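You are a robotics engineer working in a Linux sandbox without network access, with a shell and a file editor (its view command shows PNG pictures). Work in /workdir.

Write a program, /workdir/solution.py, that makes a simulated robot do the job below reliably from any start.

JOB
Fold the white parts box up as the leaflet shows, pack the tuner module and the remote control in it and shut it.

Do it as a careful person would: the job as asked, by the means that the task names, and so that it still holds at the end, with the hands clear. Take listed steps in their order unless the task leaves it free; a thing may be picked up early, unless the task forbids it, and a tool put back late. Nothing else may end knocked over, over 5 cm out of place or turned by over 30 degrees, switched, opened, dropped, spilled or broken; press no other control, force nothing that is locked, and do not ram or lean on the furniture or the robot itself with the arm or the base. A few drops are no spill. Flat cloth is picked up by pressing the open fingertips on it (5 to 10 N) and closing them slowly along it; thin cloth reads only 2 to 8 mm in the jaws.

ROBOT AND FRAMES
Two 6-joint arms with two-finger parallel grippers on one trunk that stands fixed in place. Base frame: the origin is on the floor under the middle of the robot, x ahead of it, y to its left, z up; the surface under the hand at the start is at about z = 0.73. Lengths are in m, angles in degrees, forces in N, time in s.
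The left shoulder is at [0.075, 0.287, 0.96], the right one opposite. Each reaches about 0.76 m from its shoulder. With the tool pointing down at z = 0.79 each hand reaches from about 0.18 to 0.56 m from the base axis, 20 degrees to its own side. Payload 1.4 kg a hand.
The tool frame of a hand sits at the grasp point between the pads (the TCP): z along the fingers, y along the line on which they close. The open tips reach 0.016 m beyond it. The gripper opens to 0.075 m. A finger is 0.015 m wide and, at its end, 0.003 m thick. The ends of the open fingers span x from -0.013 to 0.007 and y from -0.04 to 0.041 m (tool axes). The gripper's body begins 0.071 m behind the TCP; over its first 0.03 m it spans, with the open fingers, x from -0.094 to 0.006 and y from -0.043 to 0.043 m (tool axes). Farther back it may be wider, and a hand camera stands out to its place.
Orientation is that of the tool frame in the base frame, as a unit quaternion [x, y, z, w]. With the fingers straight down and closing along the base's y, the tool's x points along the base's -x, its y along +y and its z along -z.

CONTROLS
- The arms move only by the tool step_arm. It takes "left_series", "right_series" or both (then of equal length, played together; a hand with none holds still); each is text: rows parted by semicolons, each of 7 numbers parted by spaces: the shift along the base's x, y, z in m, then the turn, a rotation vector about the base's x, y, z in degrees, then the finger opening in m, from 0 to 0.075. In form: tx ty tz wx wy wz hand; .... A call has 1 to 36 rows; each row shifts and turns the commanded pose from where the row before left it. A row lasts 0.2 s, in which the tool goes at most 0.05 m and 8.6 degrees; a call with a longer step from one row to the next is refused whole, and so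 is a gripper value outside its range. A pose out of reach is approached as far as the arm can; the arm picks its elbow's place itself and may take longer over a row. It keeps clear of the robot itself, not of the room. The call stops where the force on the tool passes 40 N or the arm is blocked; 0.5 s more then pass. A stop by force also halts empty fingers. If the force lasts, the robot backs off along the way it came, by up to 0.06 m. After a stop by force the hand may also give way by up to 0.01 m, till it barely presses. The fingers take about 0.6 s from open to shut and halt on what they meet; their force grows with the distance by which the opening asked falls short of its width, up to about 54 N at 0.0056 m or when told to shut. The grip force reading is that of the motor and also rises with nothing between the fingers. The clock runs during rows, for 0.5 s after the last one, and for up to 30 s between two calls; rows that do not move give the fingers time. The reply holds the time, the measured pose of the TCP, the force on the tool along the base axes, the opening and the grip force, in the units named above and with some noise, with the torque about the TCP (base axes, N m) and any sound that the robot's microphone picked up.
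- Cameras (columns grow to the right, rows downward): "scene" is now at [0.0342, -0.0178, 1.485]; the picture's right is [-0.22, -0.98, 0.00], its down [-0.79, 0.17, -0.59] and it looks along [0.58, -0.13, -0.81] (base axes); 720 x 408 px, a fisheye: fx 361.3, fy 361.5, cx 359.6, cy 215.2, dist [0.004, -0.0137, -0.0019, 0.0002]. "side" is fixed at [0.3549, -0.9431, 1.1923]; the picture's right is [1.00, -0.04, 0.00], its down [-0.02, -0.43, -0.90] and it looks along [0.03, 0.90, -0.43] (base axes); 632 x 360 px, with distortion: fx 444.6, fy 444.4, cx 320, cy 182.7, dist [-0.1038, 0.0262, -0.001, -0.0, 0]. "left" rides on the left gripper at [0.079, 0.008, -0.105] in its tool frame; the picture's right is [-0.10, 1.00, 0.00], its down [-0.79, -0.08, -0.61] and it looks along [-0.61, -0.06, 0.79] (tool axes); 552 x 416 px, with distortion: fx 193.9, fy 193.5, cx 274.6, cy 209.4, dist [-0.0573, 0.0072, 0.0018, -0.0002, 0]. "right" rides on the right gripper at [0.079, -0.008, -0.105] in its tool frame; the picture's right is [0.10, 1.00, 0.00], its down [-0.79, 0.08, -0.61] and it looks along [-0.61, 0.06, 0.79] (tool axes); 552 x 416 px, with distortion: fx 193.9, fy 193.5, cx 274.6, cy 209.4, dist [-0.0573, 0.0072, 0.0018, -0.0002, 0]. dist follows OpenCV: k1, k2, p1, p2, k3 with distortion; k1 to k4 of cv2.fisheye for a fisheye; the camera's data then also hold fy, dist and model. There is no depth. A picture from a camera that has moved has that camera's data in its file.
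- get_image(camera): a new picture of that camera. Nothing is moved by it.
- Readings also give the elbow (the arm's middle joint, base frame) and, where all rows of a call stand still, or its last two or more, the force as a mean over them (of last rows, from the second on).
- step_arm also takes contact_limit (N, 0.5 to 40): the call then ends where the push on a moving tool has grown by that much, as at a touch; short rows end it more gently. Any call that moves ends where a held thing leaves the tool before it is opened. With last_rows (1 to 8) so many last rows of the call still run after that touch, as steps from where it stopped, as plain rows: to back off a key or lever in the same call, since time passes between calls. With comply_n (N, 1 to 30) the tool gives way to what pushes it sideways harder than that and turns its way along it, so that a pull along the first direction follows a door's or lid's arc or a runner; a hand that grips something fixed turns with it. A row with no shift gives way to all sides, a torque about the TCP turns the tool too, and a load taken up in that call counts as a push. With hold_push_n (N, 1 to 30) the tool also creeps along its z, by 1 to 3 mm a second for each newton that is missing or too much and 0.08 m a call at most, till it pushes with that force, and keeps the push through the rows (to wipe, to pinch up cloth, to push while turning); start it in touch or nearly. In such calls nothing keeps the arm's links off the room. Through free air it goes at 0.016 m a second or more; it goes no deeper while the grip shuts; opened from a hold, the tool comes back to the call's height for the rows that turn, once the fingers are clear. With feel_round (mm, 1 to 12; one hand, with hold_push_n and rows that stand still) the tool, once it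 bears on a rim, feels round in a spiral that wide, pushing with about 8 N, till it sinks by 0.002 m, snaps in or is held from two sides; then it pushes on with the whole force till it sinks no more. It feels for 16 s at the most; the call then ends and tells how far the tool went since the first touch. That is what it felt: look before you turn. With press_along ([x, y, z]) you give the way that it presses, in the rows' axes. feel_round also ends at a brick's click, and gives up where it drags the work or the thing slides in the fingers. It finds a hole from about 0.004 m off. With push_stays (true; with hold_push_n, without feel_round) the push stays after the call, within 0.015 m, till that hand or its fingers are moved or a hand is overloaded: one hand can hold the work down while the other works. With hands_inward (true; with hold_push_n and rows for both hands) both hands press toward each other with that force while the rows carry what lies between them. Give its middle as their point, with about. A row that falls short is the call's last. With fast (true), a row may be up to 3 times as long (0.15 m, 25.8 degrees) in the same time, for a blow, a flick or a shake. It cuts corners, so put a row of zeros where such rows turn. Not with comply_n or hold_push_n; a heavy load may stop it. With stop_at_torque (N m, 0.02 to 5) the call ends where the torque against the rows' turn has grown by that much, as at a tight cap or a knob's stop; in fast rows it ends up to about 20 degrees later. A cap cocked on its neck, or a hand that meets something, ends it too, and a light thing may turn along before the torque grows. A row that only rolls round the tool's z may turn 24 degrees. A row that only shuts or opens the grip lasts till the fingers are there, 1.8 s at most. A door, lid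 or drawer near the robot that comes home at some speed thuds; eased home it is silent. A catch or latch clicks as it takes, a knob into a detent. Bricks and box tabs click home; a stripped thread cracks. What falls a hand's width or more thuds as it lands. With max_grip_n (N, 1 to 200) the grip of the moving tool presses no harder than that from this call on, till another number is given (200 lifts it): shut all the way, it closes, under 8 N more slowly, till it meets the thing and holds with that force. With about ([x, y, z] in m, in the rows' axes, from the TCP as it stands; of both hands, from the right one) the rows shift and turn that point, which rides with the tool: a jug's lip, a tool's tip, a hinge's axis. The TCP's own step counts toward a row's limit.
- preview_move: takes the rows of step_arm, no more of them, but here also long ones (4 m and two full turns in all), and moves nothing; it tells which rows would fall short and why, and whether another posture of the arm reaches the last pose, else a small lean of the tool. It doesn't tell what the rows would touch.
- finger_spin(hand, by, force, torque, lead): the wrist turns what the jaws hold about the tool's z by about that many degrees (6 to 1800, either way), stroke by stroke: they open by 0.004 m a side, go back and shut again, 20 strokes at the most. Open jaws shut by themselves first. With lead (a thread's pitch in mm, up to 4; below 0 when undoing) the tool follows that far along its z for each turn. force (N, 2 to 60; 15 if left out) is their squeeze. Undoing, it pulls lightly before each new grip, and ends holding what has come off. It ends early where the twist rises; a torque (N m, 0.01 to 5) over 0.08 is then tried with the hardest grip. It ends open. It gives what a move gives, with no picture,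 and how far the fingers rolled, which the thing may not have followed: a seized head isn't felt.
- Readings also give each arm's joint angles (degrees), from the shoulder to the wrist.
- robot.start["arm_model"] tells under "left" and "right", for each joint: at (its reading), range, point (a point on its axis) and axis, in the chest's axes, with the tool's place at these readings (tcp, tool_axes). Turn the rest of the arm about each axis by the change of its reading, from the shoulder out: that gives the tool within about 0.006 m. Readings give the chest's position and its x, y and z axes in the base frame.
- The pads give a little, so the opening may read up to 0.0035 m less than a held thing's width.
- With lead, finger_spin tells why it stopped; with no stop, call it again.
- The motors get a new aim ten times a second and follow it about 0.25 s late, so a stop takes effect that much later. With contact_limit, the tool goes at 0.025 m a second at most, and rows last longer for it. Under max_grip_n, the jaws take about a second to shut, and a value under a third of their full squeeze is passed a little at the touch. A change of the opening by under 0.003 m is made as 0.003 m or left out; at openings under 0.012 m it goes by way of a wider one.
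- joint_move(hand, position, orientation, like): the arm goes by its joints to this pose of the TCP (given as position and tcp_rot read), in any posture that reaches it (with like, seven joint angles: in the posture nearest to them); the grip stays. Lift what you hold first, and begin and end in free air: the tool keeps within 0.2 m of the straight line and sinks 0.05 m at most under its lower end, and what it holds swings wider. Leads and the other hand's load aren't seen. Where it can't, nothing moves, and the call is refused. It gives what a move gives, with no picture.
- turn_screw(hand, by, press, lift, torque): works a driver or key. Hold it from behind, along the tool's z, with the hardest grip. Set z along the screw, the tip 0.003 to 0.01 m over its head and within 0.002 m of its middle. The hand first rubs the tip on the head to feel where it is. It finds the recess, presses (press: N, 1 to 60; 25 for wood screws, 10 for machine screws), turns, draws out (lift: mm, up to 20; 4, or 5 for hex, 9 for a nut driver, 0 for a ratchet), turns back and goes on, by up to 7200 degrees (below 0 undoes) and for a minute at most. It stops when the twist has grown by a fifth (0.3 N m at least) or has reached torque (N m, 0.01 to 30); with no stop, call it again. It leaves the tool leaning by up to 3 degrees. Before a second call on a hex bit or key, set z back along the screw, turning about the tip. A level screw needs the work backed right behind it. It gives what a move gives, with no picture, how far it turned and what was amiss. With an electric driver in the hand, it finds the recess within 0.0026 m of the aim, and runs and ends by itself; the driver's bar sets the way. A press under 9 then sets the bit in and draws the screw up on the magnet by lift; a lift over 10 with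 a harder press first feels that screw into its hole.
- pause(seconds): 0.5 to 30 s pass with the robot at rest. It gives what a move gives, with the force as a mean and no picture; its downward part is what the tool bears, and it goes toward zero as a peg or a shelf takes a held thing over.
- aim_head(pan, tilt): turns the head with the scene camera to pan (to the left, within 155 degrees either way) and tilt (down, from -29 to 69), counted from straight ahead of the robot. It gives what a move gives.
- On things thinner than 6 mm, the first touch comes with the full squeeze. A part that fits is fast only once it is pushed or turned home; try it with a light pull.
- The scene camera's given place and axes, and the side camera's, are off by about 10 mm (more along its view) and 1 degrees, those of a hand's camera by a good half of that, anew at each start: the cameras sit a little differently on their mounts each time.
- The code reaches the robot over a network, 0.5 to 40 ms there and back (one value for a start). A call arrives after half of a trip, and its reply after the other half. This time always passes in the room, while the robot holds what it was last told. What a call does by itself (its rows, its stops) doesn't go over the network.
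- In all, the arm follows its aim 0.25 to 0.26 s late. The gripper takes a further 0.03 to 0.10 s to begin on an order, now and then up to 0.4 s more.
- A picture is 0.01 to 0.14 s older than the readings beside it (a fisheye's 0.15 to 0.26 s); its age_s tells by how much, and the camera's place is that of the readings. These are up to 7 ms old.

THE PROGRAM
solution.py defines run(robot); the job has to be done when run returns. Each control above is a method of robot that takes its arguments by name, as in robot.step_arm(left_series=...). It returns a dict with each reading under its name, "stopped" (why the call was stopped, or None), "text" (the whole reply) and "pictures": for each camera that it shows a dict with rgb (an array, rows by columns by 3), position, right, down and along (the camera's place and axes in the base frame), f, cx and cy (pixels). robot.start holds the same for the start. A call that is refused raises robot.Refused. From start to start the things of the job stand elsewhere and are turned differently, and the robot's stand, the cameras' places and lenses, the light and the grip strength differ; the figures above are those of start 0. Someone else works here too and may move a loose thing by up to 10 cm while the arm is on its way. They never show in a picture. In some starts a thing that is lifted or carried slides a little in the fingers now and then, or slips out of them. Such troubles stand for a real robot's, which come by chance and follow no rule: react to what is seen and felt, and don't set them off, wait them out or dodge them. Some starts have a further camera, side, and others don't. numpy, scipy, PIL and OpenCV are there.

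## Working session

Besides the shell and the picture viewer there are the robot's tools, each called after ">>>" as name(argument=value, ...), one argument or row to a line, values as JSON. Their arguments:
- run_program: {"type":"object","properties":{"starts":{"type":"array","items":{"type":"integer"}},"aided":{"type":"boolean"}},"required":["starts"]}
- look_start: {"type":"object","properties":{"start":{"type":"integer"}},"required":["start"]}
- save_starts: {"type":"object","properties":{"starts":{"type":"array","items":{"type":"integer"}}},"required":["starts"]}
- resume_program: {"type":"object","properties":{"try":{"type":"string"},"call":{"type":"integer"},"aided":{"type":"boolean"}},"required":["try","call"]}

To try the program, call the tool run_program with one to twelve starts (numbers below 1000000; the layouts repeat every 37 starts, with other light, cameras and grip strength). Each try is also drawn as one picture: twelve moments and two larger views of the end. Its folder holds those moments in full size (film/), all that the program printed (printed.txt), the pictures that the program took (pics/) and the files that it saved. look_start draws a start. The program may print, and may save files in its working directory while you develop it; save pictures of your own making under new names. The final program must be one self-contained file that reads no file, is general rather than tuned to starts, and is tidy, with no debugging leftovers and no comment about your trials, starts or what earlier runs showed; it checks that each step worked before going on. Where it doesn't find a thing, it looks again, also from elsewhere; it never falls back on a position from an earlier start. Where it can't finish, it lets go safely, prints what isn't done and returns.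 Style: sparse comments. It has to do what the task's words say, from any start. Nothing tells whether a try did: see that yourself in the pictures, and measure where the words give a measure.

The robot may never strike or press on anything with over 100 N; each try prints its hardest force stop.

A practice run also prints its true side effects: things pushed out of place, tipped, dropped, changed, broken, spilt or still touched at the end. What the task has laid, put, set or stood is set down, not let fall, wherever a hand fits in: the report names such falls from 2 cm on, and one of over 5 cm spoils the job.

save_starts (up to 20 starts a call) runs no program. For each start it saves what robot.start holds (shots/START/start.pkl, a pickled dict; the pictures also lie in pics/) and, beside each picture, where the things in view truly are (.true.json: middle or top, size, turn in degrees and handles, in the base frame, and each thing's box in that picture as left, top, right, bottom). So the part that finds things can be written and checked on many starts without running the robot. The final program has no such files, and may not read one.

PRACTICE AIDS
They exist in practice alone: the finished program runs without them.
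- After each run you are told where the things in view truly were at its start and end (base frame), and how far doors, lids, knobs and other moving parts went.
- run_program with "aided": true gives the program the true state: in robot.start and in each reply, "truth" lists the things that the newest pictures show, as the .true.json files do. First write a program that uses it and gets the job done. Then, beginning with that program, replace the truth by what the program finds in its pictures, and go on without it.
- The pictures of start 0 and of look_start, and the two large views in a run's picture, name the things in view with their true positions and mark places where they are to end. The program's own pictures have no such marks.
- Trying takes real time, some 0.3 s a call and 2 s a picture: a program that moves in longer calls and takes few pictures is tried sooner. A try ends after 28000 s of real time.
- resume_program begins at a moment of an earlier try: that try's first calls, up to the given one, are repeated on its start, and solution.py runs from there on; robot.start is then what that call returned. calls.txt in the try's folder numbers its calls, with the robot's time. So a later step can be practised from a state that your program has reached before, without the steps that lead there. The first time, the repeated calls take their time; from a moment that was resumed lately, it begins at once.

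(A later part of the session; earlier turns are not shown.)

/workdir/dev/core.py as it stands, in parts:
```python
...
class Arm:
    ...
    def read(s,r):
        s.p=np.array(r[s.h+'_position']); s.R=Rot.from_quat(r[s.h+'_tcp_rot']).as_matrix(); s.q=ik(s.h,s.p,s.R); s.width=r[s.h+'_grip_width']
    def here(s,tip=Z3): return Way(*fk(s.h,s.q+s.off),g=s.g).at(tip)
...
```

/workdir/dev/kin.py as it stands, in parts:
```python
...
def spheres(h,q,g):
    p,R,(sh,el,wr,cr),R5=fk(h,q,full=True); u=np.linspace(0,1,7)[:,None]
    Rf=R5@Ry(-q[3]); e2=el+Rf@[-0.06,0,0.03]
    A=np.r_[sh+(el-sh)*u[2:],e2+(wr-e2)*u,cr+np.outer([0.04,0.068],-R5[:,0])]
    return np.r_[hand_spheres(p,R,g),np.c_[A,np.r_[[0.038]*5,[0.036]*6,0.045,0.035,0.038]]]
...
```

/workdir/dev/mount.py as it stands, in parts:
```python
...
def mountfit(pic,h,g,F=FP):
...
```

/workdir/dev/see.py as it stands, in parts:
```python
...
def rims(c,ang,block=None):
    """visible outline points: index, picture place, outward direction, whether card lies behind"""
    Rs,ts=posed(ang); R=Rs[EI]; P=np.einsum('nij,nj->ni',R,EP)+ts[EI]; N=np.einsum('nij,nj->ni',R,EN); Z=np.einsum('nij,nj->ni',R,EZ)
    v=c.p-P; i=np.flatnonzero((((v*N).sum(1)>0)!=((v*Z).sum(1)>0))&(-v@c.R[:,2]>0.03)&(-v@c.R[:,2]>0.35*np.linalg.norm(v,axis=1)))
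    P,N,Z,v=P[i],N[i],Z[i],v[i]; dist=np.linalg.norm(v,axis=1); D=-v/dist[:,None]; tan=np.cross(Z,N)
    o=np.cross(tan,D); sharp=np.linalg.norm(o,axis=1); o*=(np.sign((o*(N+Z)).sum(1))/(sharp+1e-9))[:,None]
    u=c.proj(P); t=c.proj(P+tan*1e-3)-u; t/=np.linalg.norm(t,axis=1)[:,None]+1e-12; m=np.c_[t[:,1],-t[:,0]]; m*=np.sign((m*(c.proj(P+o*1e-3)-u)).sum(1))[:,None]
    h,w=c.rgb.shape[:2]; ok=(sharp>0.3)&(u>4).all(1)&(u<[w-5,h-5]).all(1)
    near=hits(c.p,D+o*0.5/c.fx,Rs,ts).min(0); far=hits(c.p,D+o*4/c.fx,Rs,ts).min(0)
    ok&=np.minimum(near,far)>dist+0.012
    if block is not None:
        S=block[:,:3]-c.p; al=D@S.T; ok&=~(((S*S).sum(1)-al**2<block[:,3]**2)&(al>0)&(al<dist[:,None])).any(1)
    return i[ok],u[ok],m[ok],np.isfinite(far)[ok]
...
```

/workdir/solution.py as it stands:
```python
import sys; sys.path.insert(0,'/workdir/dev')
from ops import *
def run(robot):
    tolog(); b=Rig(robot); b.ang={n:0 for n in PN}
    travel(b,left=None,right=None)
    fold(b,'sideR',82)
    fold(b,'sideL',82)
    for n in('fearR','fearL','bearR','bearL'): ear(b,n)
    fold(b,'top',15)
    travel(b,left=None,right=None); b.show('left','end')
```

View /workdir/view/m.png

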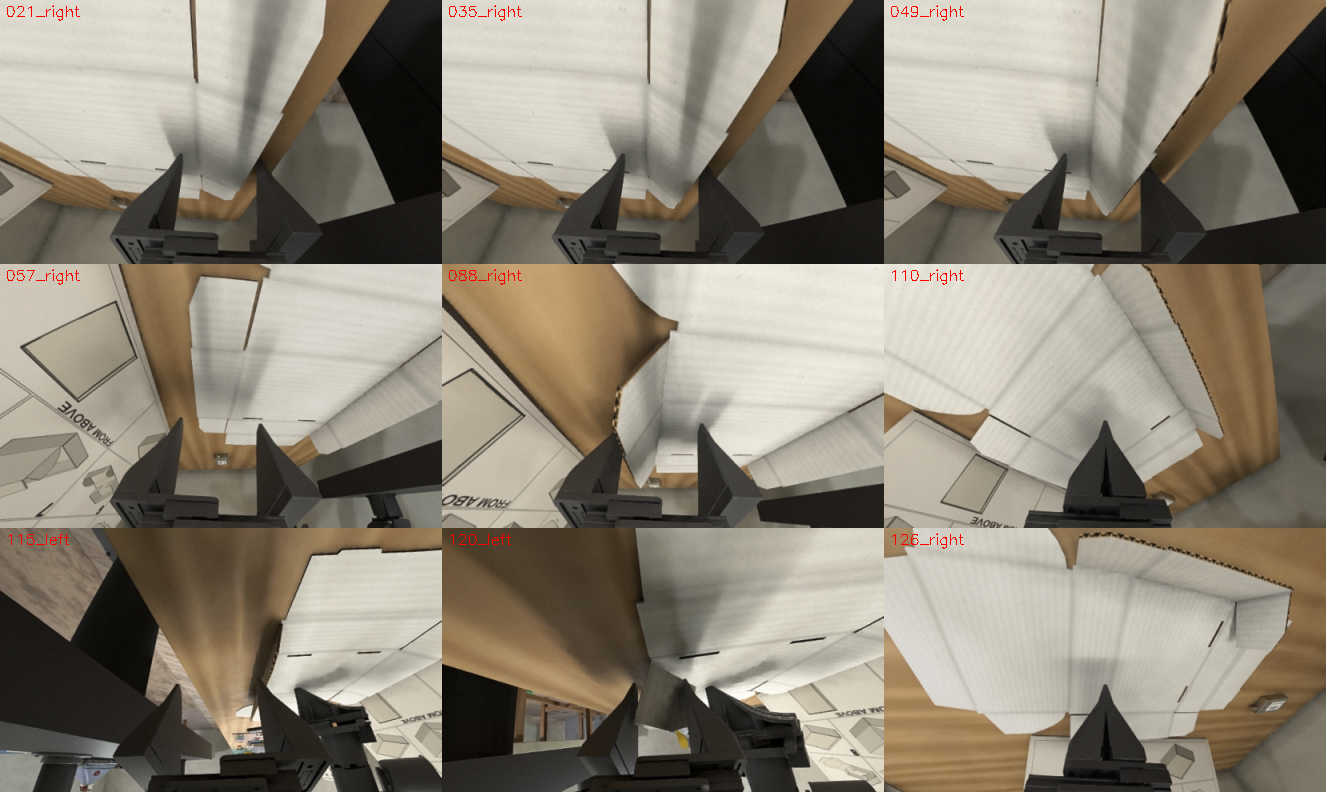

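```bash
mkdir -p /workdir/src; cd /workdir/src; cat > a_arm.py <<'E'
"""Folds the parts box, packs the tuner module and the remote control in it and shuts it.

Lengths are in mm, angles in degrees, forces in N. The box frame has its origin under the middle
of the base, X toward the right side, Y toward the lid and Z up.
"""
import copy
import itertools

import cv2
import numpy as np
from numpy.linalg import norm
from scipy.ndimage import map_coordinates
from scipy.optimize import least_squares
from scipy.spatial.distance import cdist
from scipy.spatial.transform import Rotation

HANDS = ('left', 'right')
TABLE = 730.0
X, Y, Z = np.eye(3)
ZERO = np.zeros(3)


class Trouble(Exception):
    pass


def vec(*v):
    return np.array(v, float)


def sin(a):
    return np.sin(np.radians(a))


def cos(a):
    return np.cos(np.radians(a))


def rot(v):
    return cv2.Rodrigues(np.radians(v))[0]


def rotvec(R):
    return Rotation.from_matrix(R).as_rotvec(degrees=True)


def azimuth(v):
    return np.degrees(np.arctan2(v[1], v[0]))


def wrap(a):
    return (a + 180) % 360 - 180


def dot(a, b):
    return (a * b).sum(-1)


def other(hand):
    return HANDS[hand == 'left']


# ---------------------------------------------------------------- arms

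LOW = vec(-148, -88, 2, -88, 2, -118)
HIGH = vec(173, 118, 175, 88, 178, 118)
STIFFNESS = np.radians(vec(80, 80, 80, 10, 10, 10)) * 1000
FRICTION = vec(0.27, 0.78, 0.5, 0.33, 0.43, 0.42)
DOWN = np.diag([-1.0, 1, -1])
OPEN = 75.0
TIP = vec(0, 0, 15)


def chain(hand, q):
    """Points on the six joint axes, the axes, and the pose of the tool."""
    s = 1 if hand == 'right' else -1
    root = vec(60, -s * 300, 960)
    R = rot(Z * s * q[0])
    pitch = R[:, 1]
    points = [root, root + R @ (20, 0, 0)]
    for turn, link in zip(q[1:4], ((0, 0, 264), (-60, 0, 245), (0, 0, 74))):
        R = R @ rot(Y * turn)
        points.append(points[-1] + R @ link)
    sway = R[:, 0] * s
    R = R @ rot(X * s * (q[4] - 90)) @ rot(Z * s * q[5])
    axes = [Z * s, pitch, pitch, pitch, sway, R[:, 2] * s]
    return np.array(points + points[-1:]), np.array(axes), points[-1] + R @ (44, 0, 166), R


def forward(hand, q):
    return chain(hand, q)[2:]


def inverse(hand, p, R):
    s = 1 if hand == 'right' else -1
    cross = p - R @ (44, 0, 166) - (60, -s * 300, 960)
    yaw = azimuth(cross)
    L = rot(-Z * yaw) @ R
    pitch = azimuth((L[2, 2], L[0, 2])) % 360
    out, up = np.hypot(*cross[:2]) - 20 - 74 * sin(pitch), cross[2] - 74 * cos(pitch)
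    fore = np.hypot(245, 60)
    c = (out ** 2 + up ** 2 - 264 ** 2 - fore ** 2) / (2 * 264 * fore)
    if abs(c) > 1:
        return None
    bend = np.degrees(np.arccos(c))
    shoulder = azimuth((up, out)) - azimuth((264 + fore * c, fore * sin(bend)))
    elbow = bend + azimuth((245, 60))
    sway = np.degrees(np.arcsin(np.clip(-L[1, 2], -1, 1)))
    return vec(s * yaw, shoulder, elbow, pitch - shoulder - elbow, 90 + s * sway, s * azimuth((L[1, 1], L[1, 0])))


def jacobian(hand, q, tip=ZERO):
    points, axes, p, R = chain(hand, q)
    return np.c_[np.cross(axes, p + R @ tip - points), axes].T


def hand_shape():
    """Balls that cover a gripper: place, radius, and which finger they ride on. The camera comes last."""
    balls = []
    for z, r, xs in ((11, 4, (2, -2)), (3, 5, (1, -7)), (-8, 7, (0, -10, -17)), (-22, 9, (-2, -16, -29)),
                     (-40, 11, (-4, -24, -44)), (-58, 13, (-7, -30, -55, -78))):
        balls += [(x, s * r * 0.8, z, r, s) for x in xs for s in (1, -1)]
    balls += [(x, y, -76, 14, 0) for x in (-8, -44, -80) for y in (-32, 0, 32)]
    balls += [(-44, 0, z, 35, 0) for z in (-105, -135, -165)] + [(-86, 0, -98, 17, 0)]
    balls += [(x, 0, -122, 10, 0) for x in (5, 25, 45, 65)] + [(88, 0, -119, 24, 0)]
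    return np.array(balls, float)


HAND = hand_shape()
BARE = len(HAND) - 5


def hand_balls(p, R, opening):
    return np.c_[p + (HAND[:, :3] + np.outer(HAND[:, 4], Y * opening / 2)) @ R.T, HAND[:, 3]]


def arm_balls(hand, q, opening):
    """The hand, then five balls on the upper arm, then the forearm and the wrist."""
    (_, shoulder, elbow, wrist, cross, _), axes, p, R = chain(hand, q)
    u = np.linspace(0, 1, 7)[:, None]
    root = elbow + rot(axes[1] * (q[1] + q[2])) @ (np.cross(axes[1], Z) * -60 + Z * 30)
    motor = cross - np.outer((40, 68), axes[4] * axes[0][2])
    links = np.r_[shoulder + (elbow - shoulder) * u[2:], root + (wrist - root) * u, motor]
    return np.r_[hand_balls(p, R, opening), np.c_[links, [38] * 5 + [36] * 6 + [45, 35, 38]]]


def gap(a, b):
    return (cdist(a[:, :3], b[:, :3]) - a[:, 3:] - b[:, 3]).min()


def chest_gap(balls):
    ahead, off = balls[:, 0] - 180, np.maximum(820 - balls[:, 2], balls[:, 2] - 890)
    return (np.hypot(np.maximum(ahead, 0), np.maximum(off, 0)) - balls[:, 3]).min()


def attitude(camera, toward=0, tilt=0):
    """Fingers down, the camera's side toward one azimuth and the hand's top tilted toward another."""
    return rot(rot(Z * toward) @ Y * tilt) @ rot(Z * (camera + 180)) @ DOWN
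E
cat > b_box.py <<'E'


# ---------------------------------------------------------------- the box

CARD = 3.0


def cut_blank():
    """For each panel: its parent, a point on its crease, the crease's axis and its outline when flat."""
    panels = {}

    def add(name, parent, pivot, axis, corners):
        c = np.array(corners, float)
        if np.sum(c[:, 0] * np.roll(c[:, 1], -1) - c[:, 1] * np.roll(c[:, 0], -1)) < 0:
            c = c[::-1]
        panels[name] = (parent, vec(*pivot, CARD / 2), axis, c)

    def both(half):
        return half + [(-x, y) for x, y in half[::-1]]

    add('base', None, (0, 0), X, both([(96.5, -71.5), (96.5, 71.5)]))
    add('front', 'base', (0, -71.5), -X, both([(96.5, -129.6), (96.5, -71.5)]))
    add('top', 'front', (0, -129.6), -X, both([(94, -136.4), (94, -129.6)]))
    add('inner', 'top', (0, -136.4), -X,
        both([(37, -193), (37, -195.7), (68, -195.7), (68, -193), (91.1, -193), (94, -136.4)]))
    add('back', 'base', (0, 71.5), X, both([(96.5, 71.5), (96.5, 129.7)]))
    add('lid', 'back', (0, 129.7), X, both([(92, 129.7), (92, 262.6)]))
    add('flap', 'lid', (0, 262.6), X, both([(87.6, 262.6), (75.6, 312.2)]))
    ear = np.array([(99.2, 68.3), (152.8, 68.3), (152.8, 108), (142.6, 128.4), (99.2, 128.4)])
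    wing = np.array([(92, 134.3), (106, 140.1), (116.4, 148.8), (130, 167.2), (142.1, 190.9), (142.1, 236.4),
                     (92, 256.4)])
    side = np.array([(96.5, -68.3), (154.7, -68.3), (154.7, 68.3), (96.5, 68.3)])
    for s, tag in ((1, 'right '), (-1, 'left ')):
        add(tag + 'side', 'base', (s * 96.5, 0), -Y * s, side * (s, 1))
        add(tag + 'front ear', tag + 'side', (s * 126, -68.3), -X, ear * (s, -1))
        add(tag + 'back ear', tag + 'side', (s * 126, 68.3), X, ear * (s, 1))
        add(tag + 'wing', 'lid', (s * 92, 213), -Y * s, wing * (s, 1))
    return panels


PANELS = cut_blank()
NAMES = list(PANELS)


def family(name):
    """A panel and all that hang on it."""
    found = [name]
    for child, (parent, *_) in PANELS.items():
        if parent in found:
            found.append(child)
    return found


def within(corners, points):
    (x0, y0), (x1, y1) = corners.T[:, :, None], np.roll(corners, -1, 0).T[:, :, None]
    x, y = points[:, 0], points[:, 1]
    return (((y0 > y) != (y1 > y)) & (x < x0 + (x1 - x0) * (y - y0) / (y1 - y0 + 1e-9))).sum(0) % 2 == 1


def sample_blank():
    rim, fill = [], []
    grid = np.array(list(itertools.product(range(-160, 161, 10), range(-200, 320, 10))), float)
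    for k, (*_, corners) in enumerate(PANELS.values()):
        fill += [(*p, CARD / 2, k) for p in grid[within(corners, grid)]]
        for a, b in zip(corners, np.roll(corners, -1, 0)):
            count = round(norm(b - a) / 6)
            out = np.cross((*(b - a), 0), Z) / norm(b - a)
            rim += [(*(a + (b - a) * (i + 0.5) / count), CARD / 2, *out, k) for i in range(count)]
    rim = np.array(rim)
    cut = ~np.any([within(panel[3], rim[:, :3] + rim[:, 3:6]) for panel in PANELS.values()], 0)
    fill = np.r_[fill, rim[:, [0, 1, 2, 6]]]
    return rim[:, :3], rim[:, 3:6], rim[:, 6].astype(int), cut, fill[:, :3], fill[:, 3].astype(int)


RIM, RIM_OUT, RIM_PANEL, RIM_CUT, FILL, FILL_PANEL = sample_blank()
HANGS = np.array([[child in family(name) for name in NAMES[1:]] for child in NAMES])


class Shape:
    """The box at some place in the base frame, with its creases at some angles."""

    def __init__(self, x, y, yaw, angles):
        self.origin, self.yaw, self.axes, self.angles = vec(x, y, TABLE), yaw, rot(Z * yaw), dict(angles)
        R, t = [self.axes], [self.origin]
        for name in NAMES[1:]:
            parent, pivot, axis, _ = PANELS[name]
            k, turn = NAMES.index(parent), rot(axis * angles.get(name, 0.0))
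            R.append(R[k] @ turn)
            t.append(R[k] @ (pivot - turn @ pivot) + t[k])
        self.R, self.t = np.array(R), np.array(t)

    def folded(self, angles):
        return Shape(*self.origin[:2], self.yaw, {**self.angles, **angles})

    def point(self, x, y, z=0.0):
        return self.origin + self.axes @ (x, y, z)

    def way(self, x, y, z=0.0):
        return self.axes @ (x, y, z)

    def on(self, panel, points):
        return np.einsum('...ij,...j->...i', self.R[panel], points) + self.t[panel]

    def cloud(self, without=()):
        keep = ~np.isin(FILL_PANEL, [NAMES.index(name) for name in without])
        return self.on(FILL_PANEL[keep], FILL[keep])

    def standing(self, without=()):
        points = self.cloud(without)
        return points[points[:, 2] > TABLE + 6]

    def hits(self, eye, rays):
        """For each panel and ray, how far the ray goes to meet it."""
        far = np.full((len(NAMES), len(rays)), np.inf)
        for k, name in enumerate(NAMES):
            e, d = (eye - self.t[k]) @ self.R[k], rays @ self.R[k]
            t = (CARD / 2 - e[2]) / (d[:, 2] + 1e-12)
            hit = (t > 0) & within(PANELS[name][3], e + d * t[:, None])
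            far[k, hit] = t[hit]
        return far
E
cat > c_see.py <<'E'


# ---------------------------------------------------------------- seeing

class Camera:
    def __init__(self, picture):
        self.rgb = np.asarray(picture['rgb'])
        self.smooth = cv2.GaussianBlur(self.rgb.astype(np.float32), (0, 0), 0.7)
        self.p = vec(*picture['position']) * 1000
        self.R = self.square([picture[k] for k in ('right', 'down', 'along')])
        self.f, self.centre = vec(picture['f'], picture.get('fy', picture['f'])), vec(picture['cx'], picture['cy'])
        self.k = vec(*picture.get('dist', [0] * 5))
        self.fisheye = picture.get('model') == 'fisheye'

    @staticmethod
    def square(axes):
        u, _, v = np.linalg.svd(np.array(axes, float).T)
        return u @ v

    def placed(self, p, R):
        cam = copy.copy(self)
        cam.p, cam.R = p, R
        return cam

    def shifted(self, x):
        return self.placed(self.p + self.R @ x[:3], self.R @ rot(x[3:]))

    def project(self, points):
        x, y, z = np.moveaxis((points - self.p) @ self.R, -1, 0)
        k = self.k
        if self.fisheye:
            r = np.hypot(x, y) + 1e-9
            t = np.arctan2(r, z)
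            scale = t * np.polyval([*k[3::-1], 1], t * t) / r
            u, v = x * scale, y * scale
        else:
            z = np.maximum(z, 0.1)
            x, y = x / z, y / z
            r = np.minimum(x * x + y * y, 5.0)
            scale = 1 + r * (k[0] + r * (k[1] + r * k[4]))
            u = x * scale + 2 * k[2] * x * y + k[3] * (r + 2 * x * x)
            v = y * scale + k[2] * (r + 2 * y * y) + 2 * k[3] * x * y
        return np.stack([u, v], -1) * self.f + self.centre

    def sees(self, points, border=4):
        size = np.array(self.rgb.shape[1::-1])
        view, at = points - self.p, self.project(points)
        ahead = view @ self.R[:, 2] > 0.35 * norm(view, axis=-1)
        return ahead & (at > border).all(-1) & (at < size - 1 - border).all(-1)

    def across(self, points, along):
        """Where edges lie in the picture, the normals there, and their pixels per mm."""
        at = self.project(points)
        t = self.project(points + along) - at
        size = norm(t, axis=-1) + 1e-9
        return at, t[:, ::-1] * (-1, 1) / size[:, None], size


def sample(image, at):
    return map_coordinates(image, [at[..., 1], at[..., 0]], order=1, mode='nearest')


def peak(slopes, scores, steps):
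    i = np.clip(scores.argmax(1), 1, slopes.shape[1] - 2)
    rows = np.arange(len(i))
    a, b, c = slopes[rows, i - 1], slopes[rows, i], slopes[rows, i + 1]
    return scores[rows, i], steps[i] + 0.5 * np.clip(0.5 * (a - c) / np.minimum(a - 2 * b + c, -1e-6), -1, 1)


def hidden(eye, rays, far, balls):
    centres = balls[:, :3] - eye
    along = rays @ centres.T
    return ((dot(centres, centres) - along ** 2 < balls[:, 3] ** 2) & (along > 0) & (along < far[:, None])).any(1)


def fit_mount(picture, hand):
    """The pose of a hand's camera in its tool frame, from the edges of the open fingers."""
    s = 1 if hand == 'left' else -1
    axes = [(-0.0975 * s, 0.9952, 0), (-0.787, -0.077 * s, -0.6121), (-0.6092, -0.0598 * s, 0.7908)]
    first = Camera(picture).placed(vec(79.4, s * 7.8, -104.9), Camera.square(axes))
    corners = np.array([(7.14, 18.78, -42), (6.15, 7.48, -12.32), (6.15, 2.74, 14.46), (6.15, 0, 14.46),
                        (-6.12, 0, 14.46), (-34.49, 0.78, -20)]) + Y * OPEN / 2
    spread = (np.linspace(0.1, 0.9, 12), np.linspace(0.15, 0.85, 10), [0.5] * 3, (0.35, 0.5, 0.65),
              np.linspace(0.1, 0.9, 12))
    edges = [((a + (b - a) * t) * (1, side, 1), side * (b - a) * (1, side, 1) / 100)
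             for side in (1, -1) for a, b, ts in zip(corners, corners[1:], spread) for t in ts]
    points, along = map(np.array, zip(*edges))
    grey = first.smooth.mean(2)
    soft = np.log(cv2.GaussianBlur(grey, (0, 0), 1.2) + 5)
    normals = first.across(points, along)[1]
    lateral = np.arange(-18, 18.1, 1.5)
    shifts = np.array(list(itertools.product(lateral, lateral, np.arange(-27, 27.1, 3))))
    at = first.project(points - (shifts @ first.R.T)[:, None])
    scores = np.clip(sample(soft, at + 2.5 * normals) - sample(soft, at - 2.5 * normals), -0.3, 0.6).mean(1)
    x, sigma = np.r_[shifts[scores.argmax()], ZERO], np.repeat((6, 0.55), 3)
    for reach in (3, 2, 2):
        at, normals, _ = first.shifted(x).across(points, along)
        steps = np.arange(-reach - 1, reach + 1.01, 0.5)
        profile = sample(grey, at[:, None] + normals[:, None] * steps[:, None])
        slopes = profile[:, 2:] - profile[:, :-2]
        strength, offset = peak(slopes, slopes, steps[1:-1])
        seen, ok = at + normals * offset[:, None], strength > 6

        def misfit(x):
            return np.r_[dot(first.shifted(x).project(points) - seen, normals)[ok], x / sigma * 0.5]
        x = least_squares(misfit, x, loss='cauchy', f_scale=0.5, x_scale=sigma).x
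    cam = first.shifted(x)
    return cam.p, cam.R


class Outline:
    """The edges of the white faces that a camera should see against something darker."""

    def __init__(self, cam, shape, balls):
        points, face = shape.on(RIM_PANEL, RIM), shape.R[RIM_PANEL, :, 2]
        out = np.einsum('nij,nj->ni', shape.R[RIM_PANEL], RIM_OUT)
        face = face * np.sign(dot(cam.p - points, face))[:, None]
        points = points + face * CARD / 2
        far = norm(points - cam.p, axis=1)
        rays = (points - cam.p) / far[:, None]
        along = np.cross(face, out)
        beside = np.cross(rays, along)
        beside *= (np.sign(dot(beside, out)) / (norm(beside, axis=1) + 1e-9))[:, None]
        pixel = far / cam.f[0]
        i = np.flatnonzero(cam.sees(points) & (-dot(rays, face) * 40 > 5 * pixel) & (abs(dot(rays, along)) < 0.95))
        i = i[~hidden(cam.p, rays[i], far[i], balls)]
        probes = rays[i] + beside[i] * vec(-2.5, 1, 4)[:, None, None] / cam.f[0]
        hits = shape.hits(cam.p, probes.reshape(-1, 3)).reshape(len(NAMES), 3, -1)
        hits[RIM_PANEL[i], :, np.arange(len(i))] = np.inf
        inside, close, outside = hits.min(0)
        brown = RIM_CUT[i] & (-dot(rays[i], out[i]) * CARD > 1.5 * pixel[i])
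        i = i[(np.minimum(inside, close) > far[i] - 3) & (brown | np.isinf(close) & np.isinf(outside))]
        self.points, self.panel, self.pixel = points[i], RIM_PANEL[i], pixel[i]
        self.at, normals, size = cam.across(self.points, along[i])
        self.normals = normals * np.sign(dot(normals, cam.project(self.points + beside[i]) - self.at))[:, None]
        self.weight = np.minimum(size * 6 / 5, 1)

    def contrast(self, blue, at, reach):
        step = self.normals * np.reshape(reach, (-1, 1))
        return np.clip((sample(blue, at - step) - sample(blue, at + step)) / 0.5, -0.5, 1)

    def measure(self, cam, reach):
        """How far out from each place the picture goes from white to brown, and whether it does."""
        steps = np.arange(-reach - 3, reach + 3.01, 0.5)
        at = self.at[:, None] + self.normals[:, None] * steps[:, None]
        red, blue = sample(cam.smooth[..., 0], at), sample(cam.smooth[..., 2], at)
        warmth = (red - blue) / (red + blue + 10)
        slopes = (blue[:, :-2] - blue[:, 2:])[:, 5:-5]
        step = (warmth[:, 9:-3] - warmth[:, 1:-11] > 0.05) & (blue[:, 1:-11] > 1.25 * blue[:, 9:-3])
        strength, offset = peak(slopes, np.where(step, slopes, 0), steps[6:-6])
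        return offset + 0.28, (strength > 4) & (abs(offset) < reach)


SLOTS = {'left': slice(0, 6), 'right': slice(6, 12), 'scene': slice(12, 18), 'box': slice(18, 21)}
CREASES = slice(21, None)
DRIFT = vec(0.2, 0.2, 0.25, 0.45, 0.35, 0.35)


class Belief:
    """A Kalman filter over the errors of the joint readings and of the scene camera, the box's place
    and the angles of its creases."""

    def __init__(self, mounts):
        self.mounts = mounts
        sigma = np.r_[[1, 1.5, 2, 2.5, 2, 2] * 2, 8, 8, 15, 1, 1, 1, 100, 100, 90, [0.3] * (len(NAMES) - 1)]
        self.x, self.P = np.zeros(len(sigma)), np.diag(sigma ** 2)
        self.x[SLOTS['box']] = 420, 60, 180

    def shape(self, x=None):
        x = self.x if x is None else x
        return Shape(*x[SLOTS['box']], dict(zip(NAMES[1:], x[CREASES])))

    def doubt(self, slot, sigma):
        i = np.arange(len(self.x))[slot]
        self.P[i, i] += np.square(sigma)

    def expect(self, name, angle, sigma):
        i = CREASES.start + NAMES.index(name) - 1
        self.P[i], self.P[:, i] = 0, 0
        self.x[i], self.P[i, i] = angle, sigma ** 2

    def camera(self, name, cam, q, x=None):
        error = (self.x if x is None else x)[SLOTS[name]]
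        if name == 'scene':
            return cam.shifted(error)
        (p, R), (place, turn) = forward(name, q + error), self.mounts[name]
        return cam.placed(p + R @ place, R @ turn)

    def search(self, cam, balls, x, span, turn, step):
        """The best place of the box on a grid about its supposed one."""
        shape = self.shape(x)
        edge = Outline(cam, shape, balls)
        blue = np.log(cv2.GaussianBlur(cam.smooth[..., 2], (0, 0), 1) + 8)
        line = np.arange(-(span // step), span // step + 1) * step
        shifts = np.array(list(itertools.product(line, line, [0])))
        normals, best = edge.normals, (-np.inf, None)
        for yaw in np.arange(-(turn // (step * 0.4)), turn // (step * 0.4) + 1) * step * 0.4:
            points = (edge.points - shape.origin) @ rot(Z * yaw).T + shape.origin
            if turn > 20:
                edge.normals = normals @ rot(Z * yaw)[:2, :2]
            reach = np.clip(0.9 * step / edge.pixel, 2, 12)
            scores = edge.contrast(blue, cam.project(points + shifts[:, None]), reach) @ edge.weight
            scores = scores / (edge.weight.sum() + 1) - 0.03 * (norm(shifts, axis=1) / span) ** 2
            if scores.max() > best[0]:
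                best = scores.max(), (*shifts[scores.argmax(), :2], yaw)
        x[SLOTS['box']] += best[1]

    def scan(self, cam, balls, x, i):
        """The best angle of one crease."""
        blue = np.log(cam.smooth[..., 2] + 8)
        mean, sigma = self.x[i], self.P[i, i] ** 0.5
        angles, scores = np.arange(max(mean - 3 * sigma, 0), min(mean + 3 * sigma, 125), 2.5), []
        for x[i] in angles:
            edge = Outline(cam, self.shape(x), balls)
            reach = np.clip(1.6 / edge.pixel, 1.5, 3)
            scores.append((edge.contrast(blue, edge.at, reach) - 0.4) @ edge.weight - 0.5 * ((x[i] - mean) / sigma) ** 2)
        x[i] = angles[np.argmax(scores)]

    def slopes(self, name, cam, q, x, edge):
        shape = self.shape(x)
        pull = np.stack([dot(cam.project(edge.points + d * 0.1) - edge.at, edge.normals) for d in (X, Y, Z)], 1) * 10

        def turning(centres, axes):
            return np.radians(dot(np.cross(axes, edge.points[:, None] - centres), pull[:, None]))
        J = np.zeros((len(pull), len(x)))
        J[:, SLOTS['box']] = np.c_[pull[:, :2], turning(shape.origin[None], Z[None])]
        pivots, axes = (np.array([PANELS[n][k] for n in NAMES[1:]]) for k in (1, 2))
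        panels = np.arange(1, len(NAMES))
        J[:, CREASES] = turning(shape.on(panels, pivots), np.einsum('nij,nj->ni', shape.R[1:], axes)) * HANGS[edge.panel]
        if name == 'scene':
            J[:, SLOTS[name]] = -np.c_[pull @ cam.R, turning(cam.p[None], cam.R.T)]
        else:
            J[:, SLOTS[name]] = -turning(*chain(name, q + x[SLOTS[name]])[:2])
        return J

    def refine(self, name, raw, q, balls, x, reaches):
        prior = np.linalg.inv(self.P)
        for reach in reaches:
            cam = self.camera(name, raw, q, x)
            edge = Outline(cam, self.shape(x), balls)
            offset, found = edge.measure(cam, reach)
            J, dx = self.slopes(name, cam, q, x, edge), np.zeros(len(x))
            for _ in range(5):
                misfit = offset - J @ dx
                w = found * edge.weight / (1 + (misfit / max(0.6, reach / 4)) ** 2) / 1.5 ** 2
                information = prior + J.T * w @ J
                dx = np.linalg.solve(information, J.T @ (w * offset) + prior @ (self.x - x))
            x = x + dx
        good = edge.weight[found & (abs(misfit) < 1.2)].sum()
        return good / (edge.weight.sum() + 15), x, np.linalg.inv(information)

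    def update(self, name, raw, q, balls, grids=((15, 4, 3),), wide=False):
        """Takes in a picture, unless the box doesn't fit it. Returns the share of its edges that were found."""
        if name in HANDS:
            self.doubt(SLOTS[name], DRIFT)
        self.doubt(CREASES, np.where(self.x[CREASES] > 5, 0.7, 0.05))
        x, cam = self.x.copy(), self.camera(name, raw, q)
        loose = [i for i in range(CREASES.start, len(x)) if self.P[i, i] > 6 ** 2]
        tries = [self.refine(name, raw, q, balls, x, (30, 20, 12, 6, 3, 2) if wide else (8, 5, 3, 2))]
        for grid in grids:
            self.search(cam, balls, x, *grid)
        tries.append(self.refine(name, raw, q, balls, x, (14, 8, 5, 3, 2) if wide else (5, 3, 2)))
        share, x, P = max(tries, key=lambda t: t[0])
        if loose:
            for i in loose:
                self.scan(self.camera(name, raw, q, x), balls, x, i)
            share, x, P = self.refine(name, raw, q, balls, x, (4, 3, 2))
        if share > 0.45:
            self.x, self.P = x, P
        return share
E
cat > ../tools/build.py <<'E'
import sys,glob,re
# build.py [experiment.py] : debug build; build.py final : strips the lines marked #D
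src=''.join(open(f).read() for f in sorted(glob.glob('/workdir/src/[a-y]_*.py')))
if sys.argv[1:]==['final']:
    open('/workdir/solution.py','w').write(''.join(l for l in src.splitlines(True) if not l.rstrip().endswith('#D')))
else:
    dbg=open('/workdir/src/z_debug.py').read() if glob.glob('/workdir/src/z_debug.py') else ''
    open('/workdir/dev/lib.py','w').write(src+dbg)
    if sys.argv[1:]!=['lib']: open('/workdir/solution.py','w').write(src+dbg+''.join(open(f).read() for f in sys.argv[1:]))
E
cd /workdir; python tools/build.py lib; cat > /tmp/t1.py <<'E'
import sys,glob,pickle,time; sys.path.insert(0,'/workdir/dev')
import lib as L, kin, numpy as np, core
np.set_printoptions(precision=1,suppress=True,linewidth=200)
q=np.array([20,30,90,20,70,-40.])
for h in L.HANDS:
    print(abs(L.forward(h,q)[0]-kin.fk(h,q)[0]*1000).max(),abs(L.inverse(h,*L.forward(h,q))-q).max(),abs(L.arm_balls(h,q,50)-kin.spheres(h,q,.05)*1000).max(),abs(L.jacobian(h,q)[:3]-kin.jac(h,q)[:3]*1000).max())
d=pickle.load(open('/workdir/shots/7/start.pkl','rb'))
M={h:L.fit_mount(d['pictures'][h],h) for h in L.HANDS}; print(M['left'][0],core.mountfit(d['pictures']['left'],'left',.075)[0].p*1000)
B=L.Belief(M); B.x[18:21]=395,10,174; B.P[18:21,18:21]=np.diag([100,100,4.])
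N={'sideR':'right side','sideL':'left side','fearR':'right front ear'}; last={}; seen=set()
for f in sorted(glob.glob('/workdir/runs/028_start7/p_*.pkl')):
    p=pickle.load(open(f,'rb')); h=p['cam']; Q={k:p['arm'][k].q for k in L.HANDS}
    if '120_' in f: continue
    for k,n in N.items():
        if abs(p['ang'].get(k,0)-last.get(k,0))>1.5: B.expect(n,p['ang'][k]+10,20); last[k]=p['ang'][k]
    B.doubt(L.SLOTS['box'],[5,5,1.5])
    balls=np.concatenate([np.delete(L.arm_balls(k,Q[k]+B.x[L.SLOTS[k]],p['arm'][k].width*1000),np.s_[L.BARE:len(L.HAND)] if k==h else [],0)*[1,1,1,1.15] for k in L.HANDS])
    t=time.time(); sh=B.update(h,L.Camera(p['pic']),Q[h],balls,wide=h not in seen); seen.add(h); a=B.shape().angles
    print(f[-13:-4],'%.2f'%sh,'%.1fs'%(time.time()-t),'box',B.x[18:21]-[*p['cen'][:2]*1000,p['yaw']],'off',B.x[L.SLOTS[h]],' '.join('%.0f/%.0f'%(a[n],p['ang'].get(k,0)) for k,n in N.items()))
E
python /tmp/t1.py
```

```text
1.1368683772161603e-13 1.4210854715202004e-14 2.2737367544323206e-13 0.04193697491913895
1.1368683772161603e-13 1.4210854715202004e-14 2.2737367544323206e-13 0.04193697491913895
[  83.6    9.5 -112.4] [  83.6    9.5 -112.4]
004_right 0.84 0.1s box [ 3.5 -6.6 -3.2] off [ 0.1  0.4 -0.  -1.2  2.2 -2. ] 0/-0 -0/0 0/-0
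007_right 0.81 0.1s box [ 4.7 -7.8 -3.3] off [ 0.2  0.3  0.  -1.4  2.4 -2.1] 0/-0 -0/0 0/-0
014_right 0.79 0.0s box [ 3.4 -7.5 -3.2] off [ 0.1  0.4  0.  -1.3  2.4 -2. ] -0/0 -0/0 0/0
021_right 0.80 0.2s box [ 3.8 -8.5 -3.3] off [ 0.1  0.4  0.1 -1.2  2.4 -2.1] 20/20 -0/0 0/0
028_right 0.78 0.2s box [ 3.9 -6.8 -3.3] off [ 0.1  0.4  0.  -1.4  2.5 -2.1] 27/27 -0/0 0/0
035_right 0.75 0.3s box [ 3.7 -6.8 -3.4] off [ 0.1  0.4  0.  -1.4  2.4 -2.1] 37/37 -0/0 0/0
042_right 0.79 0.3s box [ 5.2 -6.3 -3.4] off [ 0.1  0.4  0.1 -1.4  2.3 -2.1] 62/62 -0/0 0/0
049_right 0.73 0.3s box [-2.1 -7.1 -3.3] off [ 0.2  0.4  0.  -1.3  2.1 -2.2] 64/54 -0/0 0/-1
057_right 0.60 0.2s box [ 4.8 -4.  -0.8] off [-0.   0.2 -0.3 -0.6  1.  -4.2] 73/74 -0/0 0/-0
060_right 0.60 0.1s box [ 4.6 -3.  -0.9] off [-0.   0.2 -0.2 -0.6  1.  -4.3] 74/74 -0/0 0/-0
067_right 0.55 0.2s box [ 5.5 -2.7 -0.9] off [-0.   0.2 -0.2 -0.7  0.9 -4.3] 73/73 14/14 0/-0
074_right 0.53 0.2s box [ 6.3 -3.8 -0.9] off [-0.1  0.3 -0.3 -0.9  1.  -4.3] 73/73 23/23 0/-0
081_right 0.49 0.2s box [ 6.1 -3.1 -1. ] off [-0.1  0.3 -0.3 -0.9  0.9 -4.3] 73/73 34/34 0/-0
088_right 0.42 0.2s box [ 6.1 -3.1 -1. ] off [-0.1  0.3 -0.3 -0.9  0.9 -4.3] 73/73 71/61 0/-0
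095_right 0.56 0.2s box [ 6.2 -1.7 -0.3] off [ 0.   0.2 -0.3 -0.8  1.  -4.2] 73/73 13/13 0/-0
102_right 0.55 0.1s box [ 3.7 -1.8 -0.4] off [ 0.2  0.3 -0.4 -0.5  0.9 -4.1] 73/73 13/14 0/-0
110_right 0.69 0.2s box [-1.5 -0.8  0.2] off [ 0.3  0.3 -0.2 -0.6  0.7 -4.3] 73/73 26/21 0/-0
_115_left 0.47 0.1s box [-1.8  0.3  0.3] off [-0.1  0.4  0.2  0.2  0.8  0.2] 73/73 25/21 0/-0
126_right 0.84 0.5s box [1.2 1.5 0.8] off [ 0.7  0.1 -0.  -1.   0.8 -4.5] 72/72 22/21 68/67
```

```bash
cd /workdir; ls; ls src dev tools runs; wc -l src/* dev/*.py; cat src/a_arm.py
```

```text
dev
pics
runs
shots
solution.py
src
start0
tools
view
dev:
__pycache__
bot.py
cam.py
core.py
ex.py
flatfit.py
kin.py
lib.py
model.py
mount.py
off.py
ops.py
plan.py
see.py

runs:
003_start3
004_start3
005_start21
006_start21
007_start21
008_start21
009_start31
010_start2
011_start13
011_start15
012_start15
013_start15
014_start2
015_start2
016_start2
017_start2
018_start2
019_start15
020_start15
021_start0
022_start0
023_start0
024_start7
025_start7
026_start7
027_start7
028_start7

src:
a_arm.py
b_box.py
c_see.py

tools:
build.py
crop.py
log.sh
mont.py
plot.py
rect.py
sheet.py
summ.py
  158 src/a_arm.py
  120 src/b_box.py
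  270 src/c_see.py
   58 dev/bot.py
   26 dev/cam.py
  110 dev/core.py
   50 dev/ex.py
   44 dev/flatfit.py
   58 dev/kin.py
  548 dev/lib.py
   50 dev/model.py
   33 dev/mount.py
    5 dev/off.py
  120 dev/ops.py
   66 dev/plan.py
   51 dev/see.py
 1767 total
"""Folds the parts box, packs the tuner module and the remote control in it and shuts it.

Lengths are in mm, angles in degrees, forces in N. The box frame has its origin under the middle
of the base, X toward the right side, Y toward the lid and Z up.
"""
import copy
import itertools

import cv2
import numpy as np
from numpy.linalg import norm
from scipy.ndimage import map_coordinates
from scipy.optimize import least_squares
from scipy.spatial.distance import cdist
from scipy.spatial.transform import Rotation

HANDS = ('left', 'right')
TABLE = 730.0
X, Y, Z = np.eye(3)
ZERO = np.zeros(3)


class Trouble(Exception):
    pass


def vec(*v):
    return np.array(v, float)


def sin(a):
    return np.sin(np.radians(a))


def cos(a):
    return np.cos(np.radians(a))


def rot(v):
    return cv2.Rodrigues(np.radians(v))[0]


def rotvec(R):
    return Rotation.from_matrix(R).as_rotvec(degrees=True)


def azimuth(v):
    return np.degrees(np.arctan2(v[1], v[0]))


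def wrap(a):
    return (a + 180) % 360 - 180


def dot(a, b):
    return (a * b).sum(-1)


def other(hand):
    return HANDS[hand == 'left']


# ---------------------------------------------------------------- arms

LOW = vec(-148, -88, 2, -88, 2, -118)
HIGH = vec(173, 118, 175, 88, 178, 118)
STIFFNESS = np.radians(vec(80, 80, 80, 10, 10, 10)) * 1000
FRICTION = vec(0.27, 0.78, 0.5, 0.33, 0.43, 0.42)
DOWN = np.diag([-1.0, 1, -1])
OPEN = 75.0
TIP = vec(0, 0, 15)


def chain(hand, q):
    """Points on the six joint axes, the axes, and the pose of the tool."""
    s = 1 if hand == 'right' else -1
    root = vec(60, -s * 300, 960)
    R = rot(Z * s * q[0])
    pitch = R[:, 1]
    points = [root, root + R @ (20, 0, 0)]
    for turn, link in zip(q[1:4], ((0, 0, 264), (-60, 0, 245), (0, 0, 74))):
        R = R @ rot(Y * turn)
        points.append(points[-1] + R @ link)
    sway = R[:, 0] * s
    R = R @ rot(X * s * (q[4] - 90)) @ rot(Z * s * q[5])
    axes = [Z * s, pitch, pitch, pitch, sway, R[:, 2] * s]
    return np.array(points + points[-1:]), np.array(axes), points[-1] + R @ (44, 0, 166), R


def forward(hand, q):
    return chain(hand, q)[2:]


def inverse(hand, p, R):
    s = 1 if hand == 'right' else -1
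    cross = p - R @ (44, 0, 166) - (60, -s * 300, 960)
    yaw = azimuth(cross)
    L = rot(-Z * yaw) @ R
    pitch = azimuth((L[2, 2], L[0, 2])) % 360
    out, up = np.hypot(*cross[:2]) - 20 - 74 * sin(pitch), cross[2] - 74 * cos(pitch)
    fore = np.hypot(245, 60)
    c = (out ** 2 + up ** 2 - 264 ** 2 - fore ** 2) / (2 * 264 * fore)
    if abs(c) > 1:
        return None
    bend = np.degrees(np.arccos(c))
    shoulder = azimuth((up, out)) - azimuth((264 + fore * c, fore * sin(bend)))
    elbow = bend + azimuth((245, 60))
    sway = np.degrees(np.arcsin(np.clip(-L[1, 2], -1, 1)))
    return vec(s * yaw, shoulder, elbow, pitch - shoulder - elbow, 90 + s * sway, s * azimuth((L[1, 1], L[1, 0])))


def jacobian(hand, q, tip=ZERO):
    points, axes, p, R = chain(hand, q)
    return np.c_[np.cross(axes, p + R @ tip - points), axes].T


def hand_shape():
    """Balls that cover a gripper: place, radius, and which finger they ride on. The camera comes last."""
    balls = []
    for z, r, xs in ((11, 4, (2, -2)), (3, 5, (1, -7)), (-8, 7, (0, -10, -17)), (-22, 9, (-2, -16, -29)),
                     (-40, 11, (-4, -24, -44)), (-58, 13, (-7, -30, -55, -78))):
        balls += [(x, s * r * 0.8, z, r, s) for x in xs for s in (1, -1)]
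    balls += [(x, y, -76, 14, 0) for x in (-8, -44, -80) for y in (-32, 0, 32)]
    balls += [(-44, 0, z, 35, 0) for z in (-105, -135, -165)] + [(-86, 0, -98, 17, 0)]
    balls += [(x, 0, -122, 10, 0) for x in (5, 25, 45, 65)] + [(88, 0, -119, 24, 0)]
    return np.array(balls, float)


HAND = hand_shape()
BARE = len(HAND) - 5


def hand_balls(p, R, opening):
    return np.c_[p + (HAND[:, :3] + np.outer(HAND[:, 4], Y * opening / 2)) @ R.T, HAND[:, 3]]


def arm_balls(hand, q, opening):
    """The hand, then five balls on the upper arm, then the forearm and the wrist."""
    (_, shoulder, elbow, wrist, cross, _), axes, p, R = chain(hand, q)
    u = np.linspace(0, 1, 7)[:, None]
    root = elbow + rot(axes[1] * (q[1] + q[2])) @ (np.cross(axes[1], Z) * -60 + Z * 30)
    motor = cross - np.outer((40, 68), axes[4] * axes[0][2])
    links = np.r_[shoulder + (elbow - shoulder) * u[2:], root + (wrist - root) * u, motor]
    return np.r_[hand_balls(p, R, opening), np.c_[links, [38] * 5 + [36] * 6 + [45, 35, 38]]]


def gap(a, b):
    return (cdist(a[:, :3], b[:, :3]) - a[:, 3:] - b[:, 3]).min()


def chest_gap(balls):
    ahead, off = balls[:, 0] - 180, np.maximum(820 - balls[:, 2], balls[:, 2] - 890)
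    return (np.hypot(np.maximum(ahead, 0), np.maximum(off, 0)) - balls[:, 3]).min()


def attitude(camera, toward=0, tilt=0):
    """Fingers down, the camera's side toward one azimuth and the hand's top tilted toward another."""
    return rot(rot(Z * toward) @ Y * tilt) @ rot(Z * (camera + 180)) @ DOWN
```

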